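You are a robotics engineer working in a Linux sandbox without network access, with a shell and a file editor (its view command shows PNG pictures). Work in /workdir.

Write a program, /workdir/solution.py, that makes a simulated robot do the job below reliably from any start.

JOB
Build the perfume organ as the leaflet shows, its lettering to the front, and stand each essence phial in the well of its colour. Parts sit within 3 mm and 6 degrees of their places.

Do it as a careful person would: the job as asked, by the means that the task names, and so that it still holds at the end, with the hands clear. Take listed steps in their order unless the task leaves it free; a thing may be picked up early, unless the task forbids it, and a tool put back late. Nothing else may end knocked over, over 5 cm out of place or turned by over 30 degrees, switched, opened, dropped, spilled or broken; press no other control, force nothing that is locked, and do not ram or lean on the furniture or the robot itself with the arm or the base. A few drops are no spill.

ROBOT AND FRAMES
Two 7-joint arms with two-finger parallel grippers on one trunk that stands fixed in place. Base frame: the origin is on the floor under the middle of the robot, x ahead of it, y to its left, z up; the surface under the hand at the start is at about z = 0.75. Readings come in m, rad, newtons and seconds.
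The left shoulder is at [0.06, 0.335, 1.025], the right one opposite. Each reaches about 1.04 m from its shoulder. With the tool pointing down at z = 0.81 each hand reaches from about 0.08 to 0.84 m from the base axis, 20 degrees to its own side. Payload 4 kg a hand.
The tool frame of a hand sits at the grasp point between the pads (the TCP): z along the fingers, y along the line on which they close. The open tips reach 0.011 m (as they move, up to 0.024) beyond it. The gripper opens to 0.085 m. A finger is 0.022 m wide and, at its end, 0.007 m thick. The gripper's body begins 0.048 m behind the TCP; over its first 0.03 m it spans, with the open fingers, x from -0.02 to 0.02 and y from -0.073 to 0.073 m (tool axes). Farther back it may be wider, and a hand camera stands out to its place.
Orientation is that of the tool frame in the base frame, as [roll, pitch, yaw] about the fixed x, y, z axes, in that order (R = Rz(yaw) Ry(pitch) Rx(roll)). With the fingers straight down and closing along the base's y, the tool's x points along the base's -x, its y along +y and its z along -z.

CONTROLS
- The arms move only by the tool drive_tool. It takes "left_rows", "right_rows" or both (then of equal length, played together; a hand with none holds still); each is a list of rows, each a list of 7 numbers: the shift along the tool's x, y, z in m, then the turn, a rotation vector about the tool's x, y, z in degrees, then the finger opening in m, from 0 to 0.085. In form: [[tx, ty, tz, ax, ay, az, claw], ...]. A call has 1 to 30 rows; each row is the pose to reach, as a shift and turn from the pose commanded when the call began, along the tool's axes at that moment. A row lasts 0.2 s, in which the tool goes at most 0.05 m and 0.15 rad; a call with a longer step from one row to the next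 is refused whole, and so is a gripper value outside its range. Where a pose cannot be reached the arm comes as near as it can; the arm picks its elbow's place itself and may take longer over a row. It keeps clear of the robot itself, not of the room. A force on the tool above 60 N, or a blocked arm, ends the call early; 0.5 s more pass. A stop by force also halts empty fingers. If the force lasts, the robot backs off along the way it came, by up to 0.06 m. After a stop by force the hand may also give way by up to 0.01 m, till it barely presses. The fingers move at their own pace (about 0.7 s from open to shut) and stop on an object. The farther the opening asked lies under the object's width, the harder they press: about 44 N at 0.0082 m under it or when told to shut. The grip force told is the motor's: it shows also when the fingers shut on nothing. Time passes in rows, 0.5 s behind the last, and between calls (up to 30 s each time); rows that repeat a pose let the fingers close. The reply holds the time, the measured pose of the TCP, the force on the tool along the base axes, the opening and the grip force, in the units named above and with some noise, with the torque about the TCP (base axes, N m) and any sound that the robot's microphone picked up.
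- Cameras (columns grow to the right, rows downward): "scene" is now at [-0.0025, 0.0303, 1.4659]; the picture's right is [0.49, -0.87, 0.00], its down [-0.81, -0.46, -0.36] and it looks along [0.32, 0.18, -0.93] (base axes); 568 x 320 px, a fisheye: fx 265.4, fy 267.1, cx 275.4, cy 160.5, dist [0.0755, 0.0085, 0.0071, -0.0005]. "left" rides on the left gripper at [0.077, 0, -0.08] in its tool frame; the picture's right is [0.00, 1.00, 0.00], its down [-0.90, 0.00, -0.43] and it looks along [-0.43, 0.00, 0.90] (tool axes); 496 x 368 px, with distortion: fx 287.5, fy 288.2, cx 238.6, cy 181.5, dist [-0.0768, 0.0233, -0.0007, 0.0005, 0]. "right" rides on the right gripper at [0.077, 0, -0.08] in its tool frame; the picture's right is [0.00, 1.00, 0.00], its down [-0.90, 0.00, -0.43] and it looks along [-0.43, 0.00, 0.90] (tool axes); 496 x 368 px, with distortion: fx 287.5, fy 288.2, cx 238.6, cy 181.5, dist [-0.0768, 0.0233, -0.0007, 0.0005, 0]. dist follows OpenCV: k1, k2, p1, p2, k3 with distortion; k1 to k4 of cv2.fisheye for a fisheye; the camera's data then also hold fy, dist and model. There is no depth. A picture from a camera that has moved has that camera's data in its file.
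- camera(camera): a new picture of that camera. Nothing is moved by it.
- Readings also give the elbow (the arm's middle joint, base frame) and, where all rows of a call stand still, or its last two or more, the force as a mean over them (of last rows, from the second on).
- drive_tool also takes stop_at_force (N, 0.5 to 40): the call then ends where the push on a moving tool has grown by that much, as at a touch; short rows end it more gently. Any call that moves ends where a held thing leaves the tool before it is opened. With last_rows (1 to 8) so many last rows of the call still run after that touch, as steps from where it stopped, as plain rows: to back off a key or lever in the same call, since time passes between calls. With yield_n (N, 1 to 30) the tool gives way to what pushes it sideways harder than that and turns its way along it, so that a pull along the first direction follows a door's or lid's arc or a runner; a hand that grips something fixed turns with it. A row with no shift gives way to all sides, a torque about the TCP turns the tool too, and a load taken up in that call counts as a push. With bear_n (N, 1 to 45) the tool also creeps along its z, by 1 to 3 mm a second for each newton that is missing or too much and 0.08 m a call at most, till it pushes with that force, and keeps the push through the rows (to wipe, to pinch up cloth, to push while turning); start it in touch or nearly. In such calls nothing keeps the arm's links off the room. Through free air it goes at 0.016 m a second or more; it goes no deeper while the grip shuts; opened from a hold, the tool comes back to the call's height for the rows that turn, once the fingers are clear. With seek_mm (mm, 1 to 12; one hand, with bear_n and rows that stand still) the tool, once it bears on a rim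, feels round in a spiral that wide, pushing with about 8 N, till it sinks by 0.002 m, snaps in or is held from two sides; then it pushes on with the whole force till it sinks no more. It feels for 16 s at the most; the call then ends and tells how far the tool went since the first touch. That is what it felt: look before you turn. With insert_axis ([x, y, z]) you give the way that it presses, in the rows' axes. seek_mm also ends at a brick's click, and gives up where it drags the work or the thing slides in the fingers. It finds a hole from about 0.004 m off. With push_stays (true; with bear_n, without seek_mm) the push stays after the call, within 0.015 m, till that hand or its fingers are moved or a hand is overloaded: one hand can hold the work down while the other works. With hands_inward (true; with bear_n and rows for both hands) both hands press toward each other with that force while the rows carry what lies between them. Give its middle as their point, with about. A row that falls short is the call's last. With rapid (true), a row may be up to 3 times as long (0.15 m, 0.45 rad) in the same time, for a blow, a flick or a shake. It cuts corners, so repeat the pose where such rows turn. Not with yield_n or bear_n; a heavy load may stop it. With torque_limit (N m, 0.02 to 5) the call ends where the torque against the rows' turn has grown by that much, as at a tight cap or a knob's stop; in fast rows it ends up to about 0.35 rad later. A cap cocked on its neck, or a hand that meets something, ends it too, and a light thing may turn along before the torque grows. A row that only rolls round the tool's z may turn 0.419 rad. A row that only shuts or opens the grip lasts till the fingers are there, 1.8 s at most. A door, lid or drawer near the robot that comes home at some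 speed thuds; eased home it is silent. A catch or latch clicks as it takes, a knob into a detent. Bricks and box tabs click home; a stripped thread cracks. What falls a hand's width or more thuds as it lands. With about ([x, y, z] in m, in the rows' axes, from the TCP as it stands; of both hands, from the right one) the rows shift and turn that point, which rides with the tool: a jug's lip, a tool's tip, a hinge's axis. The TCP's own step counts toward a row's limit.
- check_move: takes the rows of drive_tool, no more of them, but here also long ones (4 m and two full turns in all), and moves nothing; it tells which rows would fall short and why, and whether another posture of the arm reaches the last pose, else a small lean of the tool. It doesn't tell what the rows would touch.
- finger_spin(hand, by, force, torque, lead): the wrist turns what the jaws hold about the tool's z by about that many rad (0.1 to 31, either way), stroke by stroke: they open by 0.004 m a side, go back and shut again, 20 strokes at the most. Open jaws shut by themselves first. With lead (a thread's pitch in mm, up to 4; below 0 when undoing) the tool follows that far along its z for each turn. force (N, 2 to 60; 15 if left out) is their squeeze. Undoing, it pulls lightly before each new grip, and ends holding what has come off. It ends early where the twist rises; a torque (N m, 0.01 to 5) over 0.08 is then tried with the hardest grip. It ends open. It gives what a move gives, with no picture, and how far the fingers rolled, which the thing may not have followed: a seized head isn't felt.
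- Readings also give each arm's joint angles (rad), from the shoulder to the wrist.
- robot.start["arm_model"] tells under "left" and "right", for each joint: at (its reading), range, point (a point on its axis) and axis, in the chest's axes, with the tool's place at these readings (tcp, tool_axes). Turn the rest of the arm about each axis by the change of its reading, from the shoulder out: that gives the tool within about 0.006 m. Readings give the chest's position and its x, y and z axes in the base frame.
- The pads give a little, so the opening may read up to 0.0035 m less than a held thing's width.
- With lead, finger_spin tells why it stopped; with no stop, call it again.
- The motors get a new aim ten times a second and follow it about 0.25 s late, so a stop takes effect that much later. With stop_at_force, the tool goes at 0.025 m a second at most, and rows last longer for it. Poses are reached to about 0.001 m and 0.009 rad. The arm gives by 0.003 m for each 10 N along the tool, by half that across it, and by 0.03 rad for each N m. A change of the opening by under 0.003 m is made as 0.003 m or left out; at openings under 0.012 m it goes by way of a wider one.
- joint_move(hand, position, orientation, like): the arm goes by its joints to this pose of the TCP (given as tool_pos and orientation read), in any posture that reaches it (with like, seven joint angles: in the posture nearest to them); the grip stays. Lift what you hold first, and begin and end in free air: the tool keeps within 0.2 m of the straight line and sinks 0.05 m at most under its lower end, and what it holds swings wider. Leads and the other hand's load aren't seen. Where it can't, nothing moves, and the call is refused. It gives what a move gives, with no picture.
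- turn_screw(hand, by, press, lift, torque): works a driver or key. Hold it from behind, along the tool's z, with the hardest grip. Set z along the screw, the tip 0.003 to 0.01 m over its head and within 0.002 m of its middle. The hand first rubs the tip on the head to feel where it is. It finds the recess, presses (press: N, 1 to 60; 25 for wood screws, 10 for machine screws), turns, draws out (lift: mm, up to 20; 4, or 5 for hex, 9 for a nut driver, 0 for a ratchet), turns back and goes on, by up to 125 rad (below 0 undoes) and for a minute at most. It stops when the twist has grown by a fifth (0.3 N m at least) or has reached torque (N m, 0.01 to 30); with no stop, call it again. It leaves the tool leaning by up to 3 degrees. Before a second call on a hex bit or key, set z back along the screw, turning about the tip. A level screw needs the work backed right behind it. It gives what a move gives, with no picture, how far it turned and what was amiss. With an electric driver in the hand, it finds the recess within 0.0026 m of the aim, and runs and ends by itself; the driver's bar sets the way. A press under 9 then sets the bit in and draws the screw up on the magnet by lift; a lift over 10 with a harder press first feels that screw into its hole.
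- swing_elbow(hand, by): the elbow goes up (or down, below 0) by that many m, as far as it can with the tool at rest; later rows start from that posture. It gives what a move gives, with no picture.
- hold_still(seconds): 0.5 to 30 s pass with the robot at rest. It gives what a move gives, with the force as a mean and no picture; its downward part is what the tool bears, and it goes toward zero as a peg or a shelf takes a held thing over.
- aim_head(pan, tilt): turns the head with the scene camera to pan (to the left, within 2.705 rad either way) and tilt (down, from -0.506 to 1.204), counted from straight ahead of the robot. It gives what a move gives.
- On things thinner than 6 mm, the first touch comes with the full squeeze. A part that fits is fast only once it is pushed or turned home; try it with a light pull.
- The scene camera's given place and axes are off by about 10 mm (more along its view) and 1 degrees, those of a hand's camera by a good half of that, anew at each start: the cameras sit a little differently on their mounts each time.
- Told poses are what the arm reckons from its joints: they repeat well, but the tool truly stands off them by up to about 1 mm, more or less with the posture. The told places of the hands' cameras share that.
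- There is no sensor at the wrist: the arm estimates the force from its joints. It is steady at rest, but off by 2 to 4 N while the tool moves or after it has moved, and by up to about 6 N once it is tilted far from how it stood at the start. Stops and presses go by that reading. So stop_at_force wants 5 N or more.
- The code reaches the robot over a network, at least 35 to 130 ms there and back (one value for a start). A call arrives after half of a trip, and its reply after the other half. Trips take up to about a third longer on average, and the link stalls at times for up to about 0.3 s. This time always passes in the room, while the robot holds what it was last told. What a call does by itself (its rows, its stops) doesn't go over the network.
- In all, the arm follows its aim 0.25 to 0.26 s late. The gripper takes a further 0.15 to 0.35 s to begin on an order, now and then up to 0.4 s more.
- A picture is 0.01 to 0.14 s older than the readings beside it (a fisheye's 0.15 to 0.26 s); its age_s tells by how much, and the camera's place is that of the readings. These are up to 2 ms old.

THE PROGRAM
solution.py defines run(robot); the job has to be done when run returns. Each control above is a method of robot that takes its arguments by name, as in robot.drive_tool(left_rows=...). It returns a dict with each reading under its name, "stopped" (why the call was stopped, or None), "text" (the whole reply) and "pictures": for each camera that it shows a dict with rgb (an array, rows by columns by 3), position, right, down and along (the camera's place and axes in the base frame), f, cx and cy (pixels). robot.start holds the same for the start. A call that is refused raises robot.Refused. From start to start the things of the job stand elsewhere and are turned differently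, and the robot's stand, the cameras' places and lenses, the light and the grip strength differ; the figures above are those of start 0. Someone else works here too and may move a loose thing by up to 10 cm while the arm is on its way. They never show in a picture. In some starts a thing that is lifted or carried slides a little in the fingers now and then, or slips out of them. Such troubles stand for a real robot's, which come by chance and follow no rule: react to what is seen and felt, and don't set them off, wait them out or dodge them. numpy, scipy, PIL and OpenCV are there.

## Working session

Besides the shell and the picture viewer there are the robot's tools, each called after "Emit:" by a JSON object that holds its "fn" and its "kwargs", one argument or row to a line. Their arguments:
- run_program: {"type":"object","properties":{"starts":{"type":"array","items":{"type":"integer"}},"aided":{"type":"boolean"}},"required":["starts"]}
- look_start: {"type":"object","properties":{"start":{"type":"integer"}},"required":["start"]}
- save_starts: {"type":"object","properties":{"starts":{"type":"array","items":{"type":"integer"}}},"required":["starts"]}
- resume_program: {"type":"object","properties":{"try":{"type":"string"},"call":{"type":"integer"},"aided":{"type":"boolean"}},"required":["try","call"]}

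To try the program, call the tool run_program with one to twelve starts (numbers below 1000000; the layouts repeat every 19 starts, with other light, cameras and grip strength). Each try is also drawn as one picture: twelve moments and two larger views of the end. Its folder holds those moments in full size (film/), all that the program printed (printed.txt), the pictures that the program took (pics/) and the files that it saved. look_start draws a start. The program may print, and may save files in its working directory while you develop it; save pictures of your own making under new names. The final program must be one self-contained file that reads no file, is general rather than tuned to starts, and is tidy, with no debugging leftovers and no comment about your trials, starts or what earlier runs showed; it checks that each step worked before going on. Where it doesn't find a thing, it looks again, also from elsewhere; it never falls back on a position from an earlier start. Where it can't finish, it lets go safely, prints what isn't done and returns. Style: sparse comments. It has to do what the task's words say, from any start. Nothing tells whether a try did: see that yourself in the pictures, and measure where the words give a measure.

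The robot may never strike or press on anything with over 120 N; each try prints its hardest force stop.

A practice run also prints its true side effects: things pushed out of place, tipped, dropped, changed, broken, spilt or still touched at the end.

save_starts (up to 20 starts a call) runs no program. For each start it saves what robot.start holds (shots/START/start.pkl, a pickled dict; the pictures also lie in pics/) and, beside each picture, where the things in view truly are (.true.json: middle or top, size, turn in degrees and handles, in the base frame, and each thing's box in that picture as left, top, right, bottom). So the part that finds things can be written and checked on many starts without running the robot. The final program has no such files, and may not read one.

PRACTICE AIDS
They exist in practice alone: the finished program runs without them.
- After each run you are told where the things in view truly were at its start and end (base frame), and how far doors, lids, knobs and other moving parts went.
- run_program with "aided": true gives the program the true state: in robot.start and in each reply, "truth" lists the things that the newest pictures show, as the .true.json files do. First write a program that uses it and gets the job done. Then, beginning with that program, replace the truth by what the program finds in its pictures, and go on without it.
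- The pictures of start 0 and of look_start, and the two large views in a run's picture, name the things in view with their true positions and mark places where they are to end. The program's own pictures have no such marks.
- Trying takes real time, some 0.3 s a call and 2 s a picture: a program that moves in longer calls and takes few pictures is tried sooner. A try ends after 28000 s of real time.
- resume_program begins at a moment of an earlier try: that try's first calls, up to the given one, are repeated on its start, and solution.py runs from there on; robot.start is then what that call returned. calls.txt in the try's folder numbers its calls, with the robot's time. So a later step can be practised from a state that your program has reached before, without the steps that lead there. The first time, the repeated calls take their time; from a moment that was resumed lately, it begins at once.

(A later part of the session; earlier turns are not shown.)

```bash
cd /workdir && ls src dev && cat dev/mk.sh && wc -l src/*.py && cat /tmp/probe.py; ls runs | tail -20
```

```text
dev:
ba.py
base0.py
cal_l11.pkl
cal_l6.pkl
cal_l7.pkl
cal_r11.pkl
cal_r6.pkl
cal_r7.pkl
collect.py
crop.py
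dbg.py
drop.py
load.py
meas.py
mk.sh
mont.py
ortho.py
rv.py
src_v15
src_v16
src_v17
stat.py
state.py
sub.py
sum.sh
t1.py
t2.py
t3.py
t4.py
t5.py
t6.py
t7.py
t_cal.py
t_cal2.py
t_chan.py
t_crest.py
t_crest2.py
t_crest3.py
t_crest4.py
t_crest5.py
t_drop.py
t_fing.py
t_plan.py
t_ring.py
t_route.py
t_scan.py
t_search.py
t_unwrap.py
t_x.py
x1.py
x2.py
x_servo.py

src:
a_geom.py
b_shapes.py
c_vision.py
d_search.py
e_scene.py
f_joints.py
g_arm.py
h_grips.py
i_moves.py
j_job.py
k_job.py
#!/bin/bash
# usage: mk.sh [extra files]  -> solution.py
cd /workdir; cat src/*.py "$@" > solution.py; python3 -c "import ast;ast.parse(open('solution.py').read())"
   92 src/a_geom.py
  314 src/b_shapes.py
  217 src/c_vision.py
  119 src/d_search.py
  212 src/e_scene.py
  147 src/f_joints.py
  137 src/g_arm.py
  139 src/h_grips.py
  112 src/i_moves.py
  168 src/j_job.py
  151 src/k_job.py
 1808 total

def run(robot):
    j=Job(robot); j.survey(); a=j.arms[0]; J=a.joints
    print(a.q, J.room(a.q), norm(J.wrist(a.T)), J.swivel(a.q), a.T[:3,2])
    room=Room(j.scene,hands=[j.arms[1].hand]); end=J.perch(a.goal,1.13)
    for top in (0.9,1.0,1.1,1.2):
        up=J.ascent(a.goal,top); print(top,[(T[:3,3]*1000,room.leeway(a.hand.shape,T)*1000) for T in up],J.follow(a.q,between(a.goal,up[0]),-9))
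    print(j.route(a,end) is None)
    print(robot.check_move(right_rows=[[*offset(a.goal,shifted(a.goal,0.15*Z))[:3],0,0,0,0.03]])['text'][:400])
_run=run
def run(robot): _run(_Spy(robot))
021_start26
021_start27
022_start27
022_start28
022_start29
022_start31
023_start57
023_start58
023_start59
023_start60
023_start62
023_start68
024_start62
025_start62
026_start62
027_start62
028_start62
029_start62
030_start62
031_start62
```

```bash
cd /workdir && cat src/a_geom.py src/f_joints.py src/g_arm.py
```

```text
"""Builds the perfume organ of the leaflet and stands each phial in the well of its colour."""
import collections
import functools
import itertools

import cv2
import numpy as np
from scipy.optimize import linear_sum_assignment
from scipy.spatial.transform import Rotation

MM = 0.001
X, Y, Z = np.eye(3)


# ---------------------------------------------------------------- poses

def pose(p=(0, 0, 0), R=np.eye(3)):
    T = np.eye(4)
    T[:3, :3], T[:3, 3] = R, p
    return T


def turn(axis, degrees):
    return Rotation.from_rotvec(np.multiply(axis, np.radians(degrees))).as_matrix()


def rotvec(R):
    return Rotation.from_matrix(R[:3, :3]).as_rotvec()


def inverse(T):
    return pose(-T[:3, :3].T @ T[:3, 3], T[:3, :3].T)


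def apply(T, points):
    return np.asarray(points) @ T[:3, :3].T + T[:3, 3]


def shifted(T, by):
    return pose(T[:3, 3] + by, T[:3, :3])


def nudged(T, delta):
    """T after a small shift and turn along its own axes."""
    return T @ pose(delta[:3], Rotation.from_rotvec(delta[3:]).as_matrix())


def offset(A, B):
    """The nudge that takes pose A to pose B."""
    D = inverse(A) @ B
    return np.r_[D[:3, 3], rotvec(D)]


def moved(T, delta):
    """T after a small shift and turn along the base axes."""
    return pose(T[:3, 3] + delta[:3], Rotation.from_rotvec(delta[3:]).as_matrix() @ T[:3, :3])


def change(A, B):
    """The move that takes pose A to pose B."""
    return np.r_[B[:3, 3] - A[:3, 3], rotvec(B[:3, :3] @ A[:3, :3].T)]


def adjoint(T):
    """Turns a nudge of pose T into the same nudge told in the frame that T is given in."""
    R = T[:3, :3]
    return np.block([[R, np.cross(T[:3, 3], R.T).T], [0 * R, R]])


def yaw_of(T):
    return np.degrees(np.arctan2(T[1, 0], T[0, 0]))


def lean_of(T):
    return np.degrees(np.arccos(np.clip(T[2, 2], -1, 1)))


def level(T):
    return pose(T[:3, 3], turn(Z, yaw_of(T)))


def wrap(degrees):
    return (degrees + 180) % 360 - 180


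def unit(v):
    return v / np.maximum(np.linalg.norm(v, axis=-1, keepdims=True), 1e-12)


def norm(v):
    return np.linalg.norm(v, axis=-1)


# ---------------------------------------------------------------- the arms

DOWN = np.diag([-1.0, 1.0, -1.0])
OPEN = 0.085
SWIVEL = 18                     # by how many degrees an easy posture has the elbow leaning outward
EASY = 140                      # the left hand's heading in the middle of its wrist's range
HOVER = 0.07                    # how far above a grip the hand stops to look


def aimed(heading, tilt=0.0):
    """Tool axes for a hand whose camera faces this heading; tilt tips the fingers that way."""
    return turn(Z, heading) @ turn(Y, -tilt) @ DOWN


def watching(point, distance, R):
    """The tool pose with axes R whose camera has the point in the middle of its picture."""
    return pose(point - R @ apply(MOUNT, distance * Z), R)


def between(A, B, lap=0, step=0.04, angle=0.12):
    """Poses from A to B, going lap further times round the vertical."""
    D = B[:3, :3] @ A[:3, :3].T
    twist = np.degrees(np.arctan2(D[1, 0] - D[0, 1], D[0, 0] + D[1, 1])) + 360 * lap
    swing = rotvec(A[:3, :3].T @ turn(Z, -twist) @ B[:3, :3])
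    way = B[:3, 3] - A[:3, 3]
    count = max(1, int(np.ceil(max(norm(way) / step, (abs(np.radians(twist)) + norm(swing)) / angle))))
    return [pose(A[:3, 3] + s * way, turn(Z, s * twist) @ A[:3, :3] @ Rotation.from_rotvec(s * swing).as_matrix())
            for s in np.arange(1, count + 1) / count]


class Joints:
    """The arm's chain, to foresee which ways of the tool it can follow."""

    def __init__(self, model, chest, sign):
        self.sign = sign
        self.zero, self.range = np.array(model['at']), np.array(model['range'])
        self.points = apply(chest, model['point'])
        self.axes = unit(np.array(model['axis']) @ chest[:3, :3].T)
        self.tool = chest @ pose(model['tcp'], Rotation.from_matrix(np.transpose(model['tool_axes'])).as_matrix())

    def chain(self, q):
        turns = Rotation.from_rotvec(self.axes * (q - self.zero)[:, None]).as_matrix()
        T, axes, points = np.eye(4), [], []
        for R, axis, point in zip(turns, self.axes, self.points):
            axes.append(T[:3, :3] @ axis)
            points.append(apply(T, point))
            T = T @ pose(point - R @ point, R)
        return T @ self.tool, np.array(axes), np.array(points)

    def forward(self, q):
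        T, axes, points = self.chain(q)
        return T, np.vstack([np.cross(axes, T[:3, 3] - points).T, axes.T])

    def swivel(self, q):
        """By how many degrees the elbow leans outward from its highest place."""
        _, shoulder, _, elbow, _, wrist, _ = self.chain(q)[2]
        side = unit(np.cross(Z, wrist - shoulder))
        up = unit(np.cross(wrist - shoulder, side))
        return np.degrees(np.arctan2(self.sign * side @ (elbow - shoulder), up @ (elbow - shoulder)))

    def wrist(self, T):
        """Where the wrist is from the shoulder, with the tool at pose T."""
        return T[:3, 3] - 0.3 * T[:3, 2] - self.points[1]

    def ascent(self, T, z):
        """Poses that lead from T to height z: straight up as far as the arm reaches, then in toward the shoulder."""
        wrist, rise = self.wrist(T), max(z - T[2, 3], 0)
        out = norm(wrist[:2])
        lift = np.clip(np.sqrt(max(0.728 ** 2 - out ** 2, 0)) - wrist[2], 0, rise)
        inward = out - np.sqrt(max(0.675 ** 2 - (wrist[2] + rise) ** 2, 0.1))
        return [shifted(T, lift * Z)] + [shifted(T, np.r_[-inward / out * wrist[:2], rise])] * int(inward > 0)

    def posture(self, T):
        """Joint angles for pose T with the elbow leaning a little outward, or None."""
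        x, y, _ = self.wrist(T)
        q = np.array([-self.sign * np.arctan2(y, x) - 0.35, 0.6, -0.5, 1.4, 0.3, 1.4, 0.0])
        start = self.forward(q)[0]
        for target in between(start, T, step=0.08, angle=0.3) + [T] * 5:
            F, J = self.forward(q)
            lean = self.swivel(q)
            slope = [(self.swivel(q + 1e-4 * e) - lean) / 1e-4 for e in np.eye(7)[:4]] + [0] * 3
            error = np.r_[change(F, target), np.clip(SWIVEL - lean, -10, 10)]
            J = np.vstack([J, slope])
            q = q + J.T @ np.linalg.solve(J @ J.T + 1e-4 * np.eye(7), error)
        q = np.radians(wrap(np.degrees(q)))
        return q if norm(error[:6]) < 0.002 and self.room(q) > 0.06 else None

    def room(self, q):
        return min((q - self.range[:, 0]).min(), (self.range[:, 1] - q).min())

    def follow(self, q, poses, margin):
        """The last joint angles on this way, or None unless the joints keep this margin to their ends."""
        for target in poses:
            for _ in range(3):
                T, J = self.forward(q)
                error = change(T, target)
                q = q + J.T @ np.linalg.solve(J @ J.T + 1e-4 * np.eye(6), error)
            if norm(error[:3]) > 0.002 or self.room(q) < margin:
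                return None
        return q

    def legs(self, q, corners):
        """The legs of a way through the corner poses that the joints can follow, or None."""
        legs, margin = [], 0.06 if self.room(q) > 0.06 else self.room(q) - 0.1
        for A, B in zip(corners, corners[1:]):
            for lap in (0, 1, -1) if norm(rotvec(inverse(A) @ B)) > 0.1 else (0,):
                leg = between(A, B, lap)
                end = self.follow(q, leg, margin)
                if end is not None:
                    break
            else:
                return None
            legs, q = legs + [leg], end
        return legs

    def perch(self, T, z):
        """A pose near T at height z, with the tool upright, in which the joints have room to all sides."""
        x, y = np.clip(T[:2, 3] * [1, self.sign], (0.38, 0.05), (0.48, 0.45))
        return pose([x, y * self.sign, z], aimed(yaw_of(T) + 180))

    def detours(self, A, B):
        """Lists of poses to pass between A and B, for ever more awkward turns of the tool."""
        half = between(A, B, step=norm(B[:3, 3] - A[:3, 3]) / 1.5 + MM, angle=10)[0]
        inner = shifted(half, X * (0.42 - half[0, 3] + 0.3 * half[0, 2]))
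        hub = pose(self.perch(half, half[2, 3])[:3, 3], aimed(EASY * self.sign))
        return [], [inner], [hub], [self.perch(A, A[2, 3]), hub, self.perch(B, B[2, 3])]


def route(room, bodies, joints, q, start, end):
    """The lowest clear way up, across and down for the hand and its load (shapes and their poses on the tool)."""
    def clear(T):
        return all(room.leeway(shape, T @ at) > 0.018 for shape, at in bodies)

    for detour in range(4):
        for top in np.arange(min(start[2, 3], end[2, 3], 1.2), 1.21, 0.02):
            up, down = joints.ascent(start, top), joints.ascent(end, top)
            corners = [*up, *joints.detours(up[-1], down[-1])[detour], *down[::-1]]
            if all(map(clear, corners)):
                legs = joints.legs(q, [start, *corners, end])
                if legs is None or any(room.gap(bodies[0][0], T) < 0 for T in legs[-1]):
                    break
                if all(clear(T) for leg in legs[1:-1] for T in leg):
                    route.detour = detour  # DBG
                    return [T for leg in legs for T in leg]
    return None



class Trouble(Exception):
    """A step did not go as planned; point, if given, is where to look anew."""

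    def __init__(self, what, point=None):
        super().__init__(what)
        self.point = point


class Arm:
    def __init__(self, robot, side):
        self.robot, self.side, self.sign = robot, side, 1 if side == 'left' else -1
        start = robot.start
        chest = pose(start['chest position'], np.transpose(start['chest axes']))
        self.joints = Joints(start['arm_model'][side], chest, self.sign)
        self.eye = Eye()
        self.slant = np.zeros(6)        # how the camera's told pose differs from the tool's readings
        self.note(start)
        self.aim, self.doubt, self.claw = self.told, 0.3, OPEN     # the pose last commanded, as far as known
        self.looks = 0
        self.held, self.grip = None, None
        self.hold, self.origin = None, None     # the held part's pose in the tool's frame, and where it can go back to

    def note(self, reply):
        def read(name):
            return np.array(reply[f'{self.side}_{name}'])
        self.told = pose(read('tool_pos'), Rotation.from_euler('xyz', read('orientation')).as_matrix())
        self.T = moved(self.told, self.slant)
        self.q, self.force, self.width = read('joint angles'), read('contact_force'), float(read('width'))

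    def correct(self, by):
        """Takes into account that the tool stands off its readings by this much."""
        self.eye.bias = self.eye.bias + by
        self.slant[:3] += by

    def play(self, poses, claw=None, **options):
        """Drives through the poses; returns why the arm stopped early, if it did."""
        self.claw = self.claw if claw is None else float(np.clip(claw, 0, OPEN))
        for first in range(0, len(poses), 24):
            part = [moved(T, -self.slant) for T in poses[first:first + 24]]
            rows = [[*d[:3], *np.degrees(d[3:]), self.claw] for d in (offset(self.aim, T) for T in part)]
            try:
                reply = self.robot.drive_tool(**{f'{self.side}_rows': np.array(rows).tolist()}, **options)
            except self.robot.Refused as refusal:
                raise Trouble(f'a move of the {self.side} arm was refused: {refusal}') from None
            self.note(reply)
            miss = offset(part[-1], self.told)
            if reply['stopped'] or 'bear_n' in options or norm(miss[:3]) > 0.012 or norm(miss[3:]) > 0.06:
                self.aim, self.doubt = self.told, 3.0
                self.check_hold('left the tool' in str(reply['stopped']))
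                return reply['stopped'] or 'fell short'
            self.doubt += 3.0 * (norm(miss[:3]) > 0.003)
            share = self.doubt / (self.doubt + 1) * (norm(self.force) < 6)
            self.aim, self.doubt = nudged(part[-1], share * miss), (1 - share) * self.doubt + 0.003
            self.check_hold()
        return None

    def check_hold(self, gone=False):
        if self.held:
            self.held.T = self.T @ self.hold
        if self.held and (gone or self.width < self.grip.width - 0.0045):
            part, self.held = self.held, None
            part.T = part.last = None
            self.fingers(self.grip.opening)
            raise Trouble(f'the {part.name} slipped out of the fingers', self.T[:3, 3])

    def drive(self, poses, retreat=False):
        """Drives through the poses; with retreat, it goes back the way it came if that fails."""
        way = [self.goal, self.goal, *poses]
        stopped = self.play(poses)
        if stopped and retreat:
            last = np.argmin([norm(change(self.T, T) * [1, 1, 1, 0.3, 0.3, 0.3]) for T in way[1:]])
            self.play(between(self.goal, way[last], step=0.012) + way[last::-1])
        if stopped:
            raise Trouble(f'the {self.side} arm stopped: {stopped}')

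    def strain(self, T):
        """How awkward the tool pose is for this arm."""
        wrist = self.joints.wrist(T)
        stretch, heading = norm(wrist), wrap(yaw_of(T) + 180 - EASY * self.sign)
        if stretch > 0.722 or norm(wrist[:2]) < 0.14 or T[2, 2] > -0.4:
            return np.inf
        return np.interp(stretch, (0.62, 0.69, 0.722), (0, 1.4, 4.5)) + (heading / 170) ** 4 + (T[2, 2] + 1) * 3

    def reaches(self, T, room=0.0):
        q = self.joints.posture(T) if self.strain(T) < np.inf else None
        return q is not None and self.joints.room(q) > room

    @property
    def hand(self):
        return Thing(hand_shape(max(self.claw, self.width)), self.T)

    @property
    def goal(self):
        return moved(self.aim, self.slant)

    def line(self, T, step=0.012):
        self.drive(between(self.goal, T, step=step))

    def sink(self, T, step=0.003, force=7, up=Z):
        """Goes down to T, or to a touch; any shift aside is made at once."""
        drop = (self.goal - T)[:3, 3] @ up
        above = shifted(T, max(drop - 0.0015, 0) * up)
        return self.play(between(self.goal, above, step=0.003) + between(above, T, step=step), stop_at_force=force)

    def rise(self, by):
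        self.line(shifted(self.goal, by * Z))

    def fingers(self, claw):
        self.play([self.goal], claw)

    def unwind(self, T):
        """Goes to T by the joints, into an easy posture; for free air only."""
        q = self.joints.posture(T)
        if q is None:
            return
        T = moved(T, -self.slant)
        try:
            self.note(self.robot.joint_move(hand=self.side, position=T[:3, 3].tolist(), like=q.tolist(),
                                            orientation=Rotation.from_matrix(T[:3, :3]).as_euler('xyz').tolist()))
        except self.robot.Refused:
            return
        self.aim, self.doubt = self.told, 1.0
        self.check_hold()

    def look(self, exact=False):
        """exact: after a move straight up or down, which leaves the arm on its commanded pose."""
        view = View(self.robot.camera(camera=self.side)['pictures'][self.side], self.eye, self.width)
        self.looks += 1
        seen(self, view)  # DBG
        self.slant += change(self.T, view.tool) / min(self.looks, 5)
        self.T = view.tool
        if exact:
            self.aim, self.doubt = moved(self.T, -self.slant), 0.0
        return view
```

```bash
cd /workdir && cat src/h_grips.py src/i_moves.py
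```

```text
# ---------------------------------------------------------------- grips

# T: the tool in the part's frame; sunk: the fingers go into the part's own wells
Grip = collections.namedtuple('Grip', 'T width opening cost sunk', defaults=[False])
PAD = 0.008                     # from a finger's tip to the middle of its pad
SLIGHT = (0, 15, -15, 30, -30, 42)


def grips(rest, point, width, headings, tilts=SLIGHT, cost=0.0):
    """Roomy and narrow grips with the pads at this point (mm) of a part that rests so, or just clear of the table."""
    found, width = [], width * MM
    for heading, tilt in itertools.product(headings, tilts):
        R, pads = aimed(heading, tilt), apply(rest, np.array(point) * MM)
        pads[2] = max(pads[2], 2.5 * MM + 0.011 * abs(R[2, 0]) + PAD * abs(R[2, 2]))
        T = inverse(rest) @ pose(pads - (tip_reach(width) - PAD) * R[:, 2], R)
        found += [Grip(T, width, width + play, cost + extra + (tilt / 25) ** 2 + 0.3 * (tilt < 0))
                  for play, extra in ((0.014, 0), (0.007, 1.5))]
    return found


UPRIGHT = np.eye(4)
GRIPS = {
    CHEEK: grips(UPRIGHT, (0, 28, 70), 10, [90], (12, 20, 30, 40, 50)) + grips(UPRIGHT, (0, 0, 38), 10, [90], cost=1.5)
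    + grips(UPRIGHT, (0, 71, 142), 10, [90, -90], cost=4)
    + [grip for rest in CHEEK.rests[1:] for z in (118, 145) for grip in grips(rest, (0, 72, z), 18, [0, 180], (0, -20))],
    TIER: [grip for z in (0, 13, 16) for grip in grips(UPRIGHT, (0, 0, z), 44, [0, 180], cost=z / 12)]
    + [grip._replace(opening=0.043, sunk=True) for grip in grips(UPRIGHT, (0, 0, 15), 24, [90, -90], [0], 5.5)[::2]],
    CREST: grips(UPRIGHT, (-32, 0, 30), 12, [0]) + grips(UPRIGHT, (32, 0, 30), 12, [180])
    + [grip for rest in (CREST.rests[1], CREST.rests[1] @ HALF_TURN) for x in (-76, -50, 50, 76)
       for grip in grips(rest, (x, 0, 23), 46, [0, 180], (0, 20, -20), abs(x) / 100)],
    PHIAL: grips(UPRIGHT, (0, 0, 51), 20, [0], SLIGHT + (55,))
    + grips(PHIAL.rests[1], (0, 0, 50), 20, [90], (-35, -45, -55)) + grips(PHIAL.rests[1], (0, 0, 20), 25, [90, -90])
    + grips(PHIAL.rests[1], (0, 0, PHIAL_TOP / 2), PHIAL_TOP, [0, 180], cost=2),
    POT: grips(UPRIGHT, (0, 0, 21), 24, [0], SLIGHT + (55,))
    + grips(POT.rests[1], (0, 0, 22), 24, [90], (-35, -45)) + grips(POT.rests[1], (0, 0, 16), 24, [90, -90]),
}
SPINS = [pose(R=turn(Z, angle)) for angle in range(0, 360, 30)]

# pick, place: poses of the part, which for a round one include how it is spun
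Plan = collections.namedtuple('Plan', 'arm grip pick place cost')


def bottom(shape, T):
    return (shape.skin @ T[2, :3]).min() + T[2, 3]


def backed(T, by):
    return shifted(T, -by * T[:3, 2])


def apart(first, second):
    """Whether two hands can take up and leave these grips on one part."""
    def hand(grip, back):
        return Thing(hand_shape(grip.opening), backed(grip.T, back))

    return first.T[:3, 2] @ second.T[:3, 2] < 0.6 and all(
        hand(first, a).distance(apply(other.T, other.shape.skin)) > 0.012
        for a, b in ((0, 0), (0, 0.035), (0.035, 0)) for other in [hand(second, b)])


class Planner:
    """Chooses the arms and the grips that take a part from where it is to another pose with most room."""

    def __init__(self, scene, arms, part, shunned=()):
        self.arms, self.part, self.room, self.shunned = arms, part, Room(scene, part), shunned
        self.grips = sorted(GRIPS[part.shape], key=lambda grip: grip.cost)

    def crowding(self, at, grip):
        """How tight it is for the open hand to come down on the part at this pose."""
        T, hand, shape = at @ grip.T, hand_shape(grip.opening), self.part.shape
        if apply(T, hand_shape(grip.width).corners)[:, 2].min() < bottom(shape, at) + 1.5 * MM:
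            return np.inf
        least = FAR
        for up in (0, 0.012, 0.035, HOVER):
            own = FAR if grip.sunk else hand.distance(apply(inverse(shifted(T, up * Z)) @ at, shape.skin))
            least = min(least, self.room.gap(hand, shifted(T, up * Z)), 2 * own)
            if least < 1.5 * MM:
                return np.inf
        raised = shifted(at, 0.016 * Z)
        return 0.008 / least + 12 * self.room.screened(apply(raised, shape.inner), raised @ grip.T)

    def best(self, arm, at, grip):
        """The cost and the spin of the part that are best for this grip."""
        spins = [at @ spin for spin in SPINS] if self.part.shape.period == 0 else [at]
        best = np.inf, None
        penalty = 3 * sum(plan.arm is arm and np.allclose(plan.grip.T[:3, :3], grip.T[:3, :3]) for plan in self.shunned)
        for strain, T in sorted(((arm.strain(shifted(T @ grip.T, HOVER * Z)), T) for T in spins), key=lambda pair: pair[0]):
            if strain < best[0] and abs((T @ grip.T)[2, 1]) < 0.25:
                snagged = not grip.sunk and bottom(hand_shape(grip.opening), T @ grip.T) < self.part.snag
                cost = strain + penalty + 6 * snagged + self.crowding(T, grip)
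                if cost < best[0] and arm.reaches(T @ grip.T):
                    best = cost, T
        return best

    def passable(self, plan):
        start, end = (shifted(T @ plan.grip.T, 0.04 * Z) for T in (plan.pick, plan.place))
        bodies = [(hand_shape(plan.grip.width), np.eye(4)), (self.part.shape, inverse(plan.grip.T))]
        q = plan.arm.joints.posture(start)
        return q is not None and route(self.room, bodies, plan.arm.joints, q, start, end) is not None

    def direct(self, end):
        """One plan that does it, as a list; empty if there is none."""
        found, least = [], np.inf
        for grip, arm in itertools.product(self.grips, self.arms):
            if grip.cost + 1.5 < least:
                first, pick = self.best(arm, self.part.T, grip)
                second, place = self.best(arm, end, grip) if pick is not None else (np.inf, None)
                plan = Plan(arm, grip, pick, place, grip.cost + first + second)
                if plan.cost < least and self.passable(plan):
                    found, least = [plan], plan.cost
        return found

    def handed(self, end):
        """Two plans that pass the part from hand to hand in the air; empty if there are none."""
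        def options(at):
            return [Plan(arm, grip, T, T, grip.cost + cost) for grip, arm in itertools.product(self.grips, self.arms)
                    for cost, T in [self.best(arm, at, grip)] if T is not None]

        pairs = [(a, b) for a, b in itertools.product(options(self.part.T), options(end)) if a.arm is not b.arm]
        for giving, taking in sorted(pairs, key=lambda pair: pair[0].cost + pair[1].cost)[:200]:
            for T in itertools.islice(self.meetings(giving, taking), 3 * apart(giving.grip, taking.grip)):
                plans = [giving._replace(place=T), taking._replace(pick=T)]
                if all(map(self.passable, plans)):
                    return plans
        return []

    def meetings(self, giving, taking):
        """Poses of the part, low and in free air, at which both hands slant down to it from their own sides."""
        a, b, shape = giving.grip.T[:3, 2], taking.grip.T[:3, 2], self.part.shape
        across, up = -giving.arm.sign * unit(a - b), -unit(a + b)
        for z, x, y, yaw in itertools.product(np.arange(0.92, 1.13, 0.04), (0.42, 0.34, 0.5), (0, -0.12, 0.12), (0, 25, -25)):
            R = turn(Z, yaw) @ np.array([np.cross(across, up), across, up])
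            T = pose([x, y, z] - R @ shape.ball[0], R)
            tools = [(plan, backed(T @ plan.grip.T, back)) for plan in (giving, taking) for back in (0, HOVER)]
            if (self.room.leeway(shape, T) > 0.03
                    and all(self.room.leeway(hand_shape(plan.grip.opening), tool) > 0.03 for plan, tool in tools)
                    and all(plan.arm.reaches(tool, 0.25) for plan, tool in tools)):
                yield T

# ---------------------------------------------------------------- getting about and looking

SURVEY = [(0.36, -0.36), (0.52, -0.40), (0.60, -0.24), (0.40, -0.16), (0.34, 0.0), (0.54, 0.0)]
MIDDLE = 0.1                    # the y about which the left arm mirrors the survey
WOOD_SPOTS = np.array([(x, y, BOARD) for x in range(-90, 91, 10) for y in range(-60, 101, 10)]) * MM


class Workshop:
    def __init__(self, robot):
        self.robot, self.scene = robot, Scene()
        self.arms = [Arm(robot, 'right'), Arm(robot, 'left')]

    def other(self, arm):
        return self.arms[arm is self.arms[0]]

    def route(self, arm, end):
        room = Room(self.scene, arm.held, hands=[self.other(arm).hand])
        bodies = [(arm.hand.shape, np.eye(4))] + [(part.shape, arm.hold) for part in [arm.held] if part]
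        return route(room, bodies, arm.joints, arm.q, arm.goal, end)

    def travel(self, arm, end):
        """Takes the hand to this pose; returns whether there was a way."""
        if not self.other(arm).held or arm.held:
            self.park(self.other(arm))
        return self.reach(arm, end)

    def reach(self, arm, end):
        way = self.route(arm, end)
        if way is None or abs(arm.joints.swivel(arm.q) - SWIVEL) > (55 if arm.held else 22):
            self.unwind(arm)
            way = self.route(arm, end)
        if way is not None:
            arm.drive(way, retreat=True)
        return way is not None

    def unwind(self, arm):
        """High above the table, brings the arm into an easy posture."""
        high = arm.joints.perch(arm.goal, 1.13)
        way = self.route(arm, high)
        if way is not None:
            arm.drive(way, retreat=True)
            dbg(' NOTE unwind', arm.side, arm.held.name) if arm.held else 0  # DBG
            arm.unwind(high)

    def park(self, arm):
        spot = pose([0.42, 0.56 * arm.sign, 1.12], aimed(180))
        if norm(arm.T[:3, 3] - spot[:3, 3]) > 0.03 and not self.reach(arm, spot):
            raise Trouble(f'the {arm.side} arm finds no way aside')

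    def inspect(self, arm, point, distance, headings):
        """Pictures of a point from several sides."""
        views, room = [], Room(self.scene)
        for heading in headings:
            for farther, tilt in itertools.product((0, 0.03, 0.07, 0.12, 0.18), (0, -20, 20, 35)):
                T = watching(point, distance + farther, aimed(heading * arm.sign, tilt))
                if arm.strain(T) < 4 and room.leeway(hand_shape(OPEN), T) > 0.02 and arm.reaches(T):
                    if self.travel(arm, T):
                        views.append(arm.look())
                    break
        return views

    def sweep(self, arm, shift=0.0):
        """Pictures of this arm's side of the table, from straight above."""
        views, R = [], aimed(90 * arm.sign, -25)
        for x, y in SURVEY:
            eye = np.array([x + shift, MIDDLE - y if arm.sign > 0 else y, 1.2])
            if self.travel(arm, pose(eye - R @ MOUNT[:3, 3], R)):
                views.append(arm.look())
        return views

    def base_in(self, view, near=None):
        """The base's pose by one picture alone, or None."""
        region, yaws = (TABLE, range(0, 360, 2)) if near is None else (around(near, 0.04), yaw_of(near) + np.arange(-4, 5, 2))
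        poses = [T for _, T in scan(BASE, pose(self.scene.level * Z), [view], region, yaws)[:4]]
        found = max((fit(BASE, T, [view], [], LOOSE) for T in poses), key=lambda f: (f.support - 0.5) * f.count, default=None)
        return found.T if found and found.support > 0.8 and found.count > 120 else None

    def survey(self):
        """Finds everything, and calibrates both hand cameras on the base."""
        scene, base, views, sightings = self.scene, self.scene.base, [], {}
        for arm in self.arms:
            own = self.sweep(arm)
            for shift in (0.08, -0.08, None):
                near = next((T for T in map(self.base_in, own[::-1]) if T is not None), None)
                if near is not None:
                    break
                if shift is None:
                    raise Trouble('the base is not found')
                own += self.sweep(arm, shift)
            own += self.inspect(arm, near[:3, 3] + 0.02 * Z, 0.4, (20, 110, 190, 260))
            sightings[arm] = {view: inverse(view.T) @ T for view in own for T in [self.base_in(view, near)] if T is not None}
            base.T = level(near)
            calibrate(arm.eye, base, sightings[arm])
            woods = [view.colour(apply(base.T, WOOD_SPOTS)) for view in own]
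            arm.eye.gain = BASE_RGB / np.median([wood for wood in woods if wood is not None], 0)
            views += own
        scene.level = base.T[2, 3]
        scene.search(views)
        places = {}
        for arm in self.arms[::-1]:
            for view in self.inspect(arm, base.T[:3, 3] + 0.02 * Z, 0.21, (260, 190, 110, 20)):
                sightings[arm][view] = inverse(view.T) @ base.T
            calibrate(arm.eye, base, sightings[arm])
            dbg('cal', arm.side, len(sightings[arm]), offset(np.eye(4), arm.eye.fix) * 1000, base.T[:3, 3] * 1000, yaw_of(base.T))  # DBG
            places[arm] = base.T[:3, 3]
        for arm in self.arms:
            gap = places[self.other(arm)] - places[arm]
            if norm(gap) < 4 * MM:
                arm.correct(gap / 2)
                base.T = pose(places[arm] + gap / 2, base.T[:3, :3])
        scene.level = base.T[2, 3]
```

```bash
cd /workdir && cat src/j_job.py src/k_job.py
```

```text
# ---------------------------------------------------------------- handling the parts

# how far a part sinks into its seat
DEPTH = {CHEEK: 9 * MM, TIER: 12 * MM, CREST: 12 * MM, PHIAL: 12 * MM, POT: 8 * MM}
# how far above its grip the finger tips are still clear of a part
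BRINK = {CHEEK: 0.04, TIER: 0.022, CREST: 0.032, PHIAL: 0.023, POT: 0.055}
FIRM = (0.001, 0.001, 0.001, 0.002, 0.006, 0.002)
SLID = (0.006, 0.001, 0.006, 0.003, 0.15, 0.003)
SLIDES = [pose([x * MM, 0, z * MM], turn(Y, angle)) for x in (-5, 0, 5) for z in (0, 6) for angle in (-14, -7, 0, 7, 14)]
SEATED = (0.0015, 0.0015, 0.0005, 0.001, 0.001, 0.005)


class Fitter(Workshop):
    def __init__(self, robot):
        super().__init__(robot)
        self.doubted, self.misses = set(), collections.Counter()

    def sight(self, arm, part, earlier=(), exact=True):
        """Looks whether the part is still there and measures it anew; returns the pictures that agree on it."""
        scene, views, hands = self.scene, [arm.look(exact)], [self.other(arm).hand]
        T = scene.confirm(part, views, hands)
        if T is None:
            point = part.middle
            scene.put(part, None)
            raise Trouble(f'the {part.name} is not where it was', point)
        if earlier and norm(change(part.T, T)[:2]) < 2 * MM:
            views += earlier
            T = fit(part.shape, part.T, views, scene.known(part) + hands, STANDING).T
        part.T = T
        return views

    def check_neighbours(self, part, view):
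        """A loose thing that has left its place may now stand in the hand's way."""
        scene = self.scene
        for thing in scene.known(part, scene.leaflet, scene.base):
            near = norm(thing.middle - part.middle) < 0.14 + thing.shape.ball[1]
            if near and not thing.placed and (thing, part) not in self.doubted and scene.shown(thing, view):
                found = fit(thing.shape, thing.T, [view], scene.known(thing), STANDING, reaches=WIDE)
                dbg('    nb', thing.name, view.n, '%.2f' % found.support, found.count)  # DBG
                if found.support < 0.33 and found.count > 40:
                    self.doubted.add((thing, part))
                    raise Trouble(f'the {thing.name} is not where it was', thing.middle)

    def grasp(self, part, plan, up=Z):
        """Closes the fingers on the part, coming down the direction up."""
        arm, grip = plan.arm, plan.grip

        def tool(height):
            return shifted(part.T @ grip.T, height * up)

        if not self.travel(arm, tool(HOVER)):
            raise Trouble(f'no way to the {part.name}')
        arm.fingers(grip.opening)
        start, views = arm.goal, self.sight(arm, part, exact=False)
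        self.check_neighbours(part, views[0])
        try:
            arm.line(tool(BRINK[part.shape]), 0.015)
            start, views = arm.goal, self.sight(arm, part, views)
            if arm.sink(tool(0), up=up):
                if (arm.T - tool(0))[:3, 3] @ up > 3 * MM:
                    part.snag = bottom(arm.hand.shape, arm.T) + 2 * MM
                    raise Trouble(f'the fingers meet something at the {part.name}', part.middle)
                arm.line(shifted(arm.T, 3 * MM * up))
            self.sight(arm, part, views)
            arm.fingers(0)
            dbg(' grip %.1f' % (arm.width * 1000), arm.force)  # DBG
            if abs(arm.width - grip.width + 0.001) > 0.003:
                arm.fingers(grip.opening)
                raise Trouble(f'the {part.name} is not in the fingers', part.middle)
        except Trouble:
            arm.play(between(arm.goal, start, step=0.012))
            raise
        # The pads centre the part and square it up.
        slip = offset(part.T @ grip.T, arm.T) * [1, 0, 1, 0, 1, 0]
        arm.held, arm.grip, arm.hold = part, grip, inverse(nudged(grip.T, slip))

    def pick(self, part, plan):
        part.T = plan.pick
        self.grasp(part, plan)
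        plan.arm.origin, part.snag = part.T, 0.0
        plan.arm.line(shifted(plan.arm.goal, 0.03 * Z), 0.008)

    def gauge(self, arm, spread=FIRM):
        """Looks how the held part sits in the fingers, where it may have slid."""
        view, part = arm.look(exact=True), arm.held
        found = refit(part.shape, view.tool @ arm.hold, [view], self.scene.known(part), spread, SLID,
                      [view.tool @ slide @ arm.hold for slide in SLIDES], view.tool)
        d = offset(view.tool, found.T @ inverse(arm.hold)) * 1000  # DBG
        dbg(' SLID' if norm(d[:3]) > 2 or abs(d[4]) > 20 else ' hand', view.n, '%.2f %.2f %d %s' % (found.support, found.weakest, found.count, d))  # DBG
        part.T, arm.hold = found.T, inverse(view.tool) @ found.T
        keep(view, part.name + ' held', [part], [])  # DBG
        return view

    def hand_over(self, part, giving, taking):
        giver, taker = giving.arm, taking.arm
        if not self.travel(giver, giving.place @ giving.grip.T):
            raise Trouble(f'no way for the {part.name}')
        self.gauge(giver, (0.002, 0.002, 0.002, 0.03, 0.01, 0.004))
        self.grasp(part, taking, -(part.T @ taking.grip.T)[:3, 2])
        giver.held = taker.origin = None
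        giver.fingers(giver.grip.opening)
        giver.line(backed(giver.goal, HOVER))

    def place(self, part, plan):
        arm, scene, seat = plan.arm, self.scene, part.on
        spin, depth = pose(R=(inverse(part.home) @ plan.place)[:3, :3]), DEPTH[part.shape]
        room = Room(scene, part)

        def tool(up):
            return shifted(part.home @ spin @ inverse(arm.hold), up * Z)

        def seated():
            return part.T[2, 3] - part.home[2, 3] < 4 * MM

        def align():
            view = self.gauge(arm)
            shape, others = scene.body(seat)
            found = fit(shape, seat.T, [view], others, SEATED)
            dbg(' seat', '%.2f' % found.support, found.count, change(seat.T, found.T) * 1000)  # DBG
            keep(view, part.name + ' place', [part, Thing(seat.shape, found.T)], scene.known())  # DBG
            if found.support < 0.42 and found.count > 20:
                raise Trouble(f'the {seat.name} is not where it was', seat.middle)
            scene.put(seat, found.T)
            if min(room.gap(hand_shape(arm.grip.opening), tool(up)) for up in (0, depth, 0.03)) < 0.5 * MM:
                raise Trouble(f'the {part.name} has slid too far in the fingers')

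        if not self.travel(arm, tool(depth + 0.04)):
            raise Trouble(f'no way for the {part.name}')
        for attempt in range(4):
            arm.line(tool(depth + 0.025))
            align()
            arm.drive(between(arm.goal, tool(depth + 0.02), step=0.012, angle=0.06))
            arm.sink(tool(depth + 0.004))
            align()
            arm.sink(tool(-0.003), step=MM, force=6)
            dbg(' in' if seated() else ' BLOCKED', offset(tool(0) @ arm.hold, arm.T @ arm.hold) * 1000, arm.force, str(self.robot.stop)[:18])  # DBG
            if not seated() and (attempt or part.shape not in (TIER, CREST)):
                arm.play([arm.goal] * 3, bear_n=6, seek_mm=min(2 + attempt // 2 + self.misses[part], 4), insert_axis=(-arm.T[2, :3]).tolist())
                dbg(' SEEK', offset(tool(0) @ arm.hold, arm.T @ arm.hold) * 1000, arm.force, str(self.robot.stop)[:60])  # DBG
            if seated():
                return self.release(arm, part.home @ spin)
            arm.rise(0.012)
        self.misses[part] += 1
        raise Trouble(f'the {part.name} does not go in', seat.middle)

    def release(self, arm, T):
        part, arm.held = arm.held, None
        part.T = T
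        arm.fingers(arm.grip.opening)
        arm.rise(HOVER)
        self.sight(arm, part)

    def set_down(self, arm, places):
        """Leaves the held part at the first of these poses that the arm gets to; returns whether there was one."""
        T = next((T for T in places if self.travel(arm, shifted(T @ inverse(arm.hold), 0.05 * Z))), None)
        if T is not None:
            arm.line(shifted(T @ inverse(arm.hold), 0.035 * Z))
            self.gauge(arm)
            arm.sink(shifted(T @ inverse(arm.hold), -0.003 * Z), step=0.002, force=6)
            self.release(arm, T)
        return T is not None

    def lower(self, arm):
        """Leaves the held part on whatever is under it."""
        part = arm.held
        arm.sink(shifted(arm.goal, (self.scene.level - 2 * MAT - bottom(part.shape, part.T)) * Z), force=6)
        self.release(arm, part.T)

# ---------------------------------------------------------------- the job

TRIES = 6
FORECOURT = [(x * MM, -0.092, BOARD * MM) for x in (-60, 60, -110, 110)]      # free places on the base


class Job(Fitter):
    def __init__(self, robot):
        super().__init__(robot)
        self.tries, self.hunts = collections.Counter(), collections.Counter()
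        self.shunned = collections.defaultdict(list)
        self.plots, self.spots = [], []         # the level places where tiers and phials have stood

    def relocate(self, point):
        """Looks round a point anew."""
        scene = self.scene
        arm = min(self.arms, key=lambda arm: -arm.sign * (point[1] - MIDDLE / 2))
        spot = np.r_[point[:2], np.clip(point[2] - 0.03, scene.level, scene.level + 0.08)]
        scene.review(self.inspect(arm, spot, 0.3, (20, 70, 110, 160, 200, 290)), around(pose(spot), 0.22))

    def hunt(self, thing):
        """Looks closely where a missing thing was glimpsed and, failing that, over the whole table."""
        dbg(' sweep for', thing.name, thing.lead)  # DBG
        self.hunts[thing] += 1
        if thing.lead is not None:
            self.relocate(thing.lead)
        if thing.T is None:
            shift = (0.08, 0.0, -0.08)[self.hunts[thing] % 3]
            self.scene.review([view for arm in self.arms for view in self.sweep(arm, shift)])

    def spare_places(self, part):
        """Poses for the part on a free, level spot: standing, or a round one also lying."""
        shape, base, room = part.shape, self.scene.base, Room(self.scene, part)
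        spots, rests = list(self.plots), [UPRIGHT, HALF_TURN]
        if base.T is not None and shape is CHEEK:
            spots.append(base.T @ pose(np.array([0, CHANNEL_Y, BOARD]) * MM))
        if not shape.period:
            spots = [T @ pose(x * X) for T in spots for x in (-0.08, 0, 0.08)] + self.spots
            spots += [base.T @ pose(spot) for spot in FORECOURT if base.T is not None]
            rests = [UPRIGHT] + [pose(R=turn(Z, yaw)) @ shape.rests[1] for yaw in (0, 180, 90, 270)]
        for rest in rests:
            poses = [spot @ shifted(rest, -apply(rest, shape.ball[0]) * [1, 1, 0]) for spot in spots]
            gaps = [room.gap(shape, shifted(T, 0.02 * Z)) * (norm(change(part.T, T)[:3]) > 0.03) for T in poses]
            yield from [poses[i] for i in np.argsort(gaps)[::-1][:4] if gaps[i] > 0.015]

    def loose_near(self, part, poses, reach):
        """The loose phials and pot that come this near to the part at any of these poses, nearest first."""
        points = np.vstack([apply(T, part.shape.skin) for T in poses])
        loose = [other for other in self.scene.known(part) if not other.shape.period and not other.placed]
        return sorted((other for other in loose if other.distance(points) < reach), key=lambda other: other.distance(points))

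    def set_aside(self, parts):
        """Moves the first of these that can be moved to a spare place; returns whether there was one."""
        for part in parts:
            planner = Planner(self.scene, self.arms, part, self.shunned[part])
            for T in self.spare_places(part):
                for plan in planner.direct(T):
                    dbg(part.name, 'NOTE aside', plan.arm.side, T[:3, 3] * 1000, 'call', calls())  # DBG
                    self.pick(part, plan)
                    return self.set_down(plan.arm, [plan.place])
        return False

    def fit_part(self, part):
        start, home = part.T, part.home
        in_the_way = self.loose_near(part, [shifted(home, up * Z) for up in (-0.06, -0.03, 0, 0.03)], 2 * MM)
        if in_the_way:
            if not self.set_aside(in_the_way):
                raise Trouble(f'the {in_the_way[0].name} is in the way', in_the_way[0].middle)
            return
        planner = Planner(self.scene, self.arms, part, self.shunned[part])
        plans = planner.direct(home) or planner.handed(home)
        if not plans:
            if not self.set_aside(self.loose_near(part, [start, home], FAR)[:2] + [part]):
                raise Trouble(f'no grip for the {part.name}', part.middle)
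            return
        dbg(part.name, *['%s %.1f' % (plan.arm.side, plan.cost) for plan in plans], 'call', calls())  # DBG
        if part.shape in (TIER, PHIAL) and lean_of(start) < 1 and start[2, 3] < self.scene.level + 3 * MM:
            (self.plots if part.shape is TIER else self.spots).append(start)
        try:
            self.pick(part, plans[0])
            if len(plans) > 1:
                self.hand_over(part, *plans)
            self.place(part, plans[-1])
        except Trouble:
            self.shunned[part] += plans * (part.T is not None)
            raise

    def next_part(self):
        """The part that is due by the leaflet's order, passing over those that were tried too often."""
        scene = self.scene
        for step in scene.steps:
            due = [part for part in step if part.ready and not part.placed and not scene.bears(part) and self.tries[part] < TRIES]
            if due:
                return min(due, key=lambda part: self.tries[part] // 2)
        return None

    def empty_hands(self):
        for arm in self.arms:
            if arm.held:
                planner = Planner(self.scene, self.arms, arm.held)
                spare = (T for at in self.spare_places(arm.held) for T in planner.best(arm, at, arm.grip)[1:] if T is not None)
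                if not self.set_down(arm, itertools.chain([arm.origin] * (arm.origin is not None), spare)):
                    self.lower(arm)

    def build(self):
        scene, doubts, checked, troubles = self.scene, [], None, collections.Counter()
        while max(troubles.values(), default=0) <= TRIES:
            try:
                self.empty_hands()
                while doubts:
                    self.relocate(doubts.pop())
                part = self.next_part()
                lost = [thing for thing in scene.missing() if self.hunts[thing] < (TRIES if thing in (part, scene.base) else 2)]
                if lost:
                    self.hunt(lost[0])
                elif part is not None:
                    self.tries[part] += 1
                    if part.T is not None:
                        self.fit_part(part)
                elif checked != self.tries and scene.base.T is not None:
                    checked = self.tries.copy()
                    dbg('look over', 'call', calls())  # DBG
                    self.relocate(apply(scene.base.T, [0, 0.02, 0.12]))
                else:
                    return
            except Trouble as trouble:
                dbg('TROUBLE', calls(), trouble.args, self.robot.stop)  # DBG
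                print(trouble)
                troubles[str(trouble)] += 1
                doubts += [trouble.point] * (trouble.point is not None)

    def finish(self):
        """Leaves the hands empty and clear, and tells what is not done."""
        for step in (self.empty_hands, *(functools.partial(self.park, arm) for arm in self.arms)):
            try:
                step()
            except Trouble as trouble:
                print(trouble)
        left = [part.name for part in self.scene.parts if not part.placed]
        print('Not in place: ' + ', '.join(left) if left else 'The perfume organ is built and filled.')


def run(robot):
    job = Job(robot)
    try:
        job.survey()
        job.build()
    except Trouble as trouble:
        print(trouble)
    job.finish()
```

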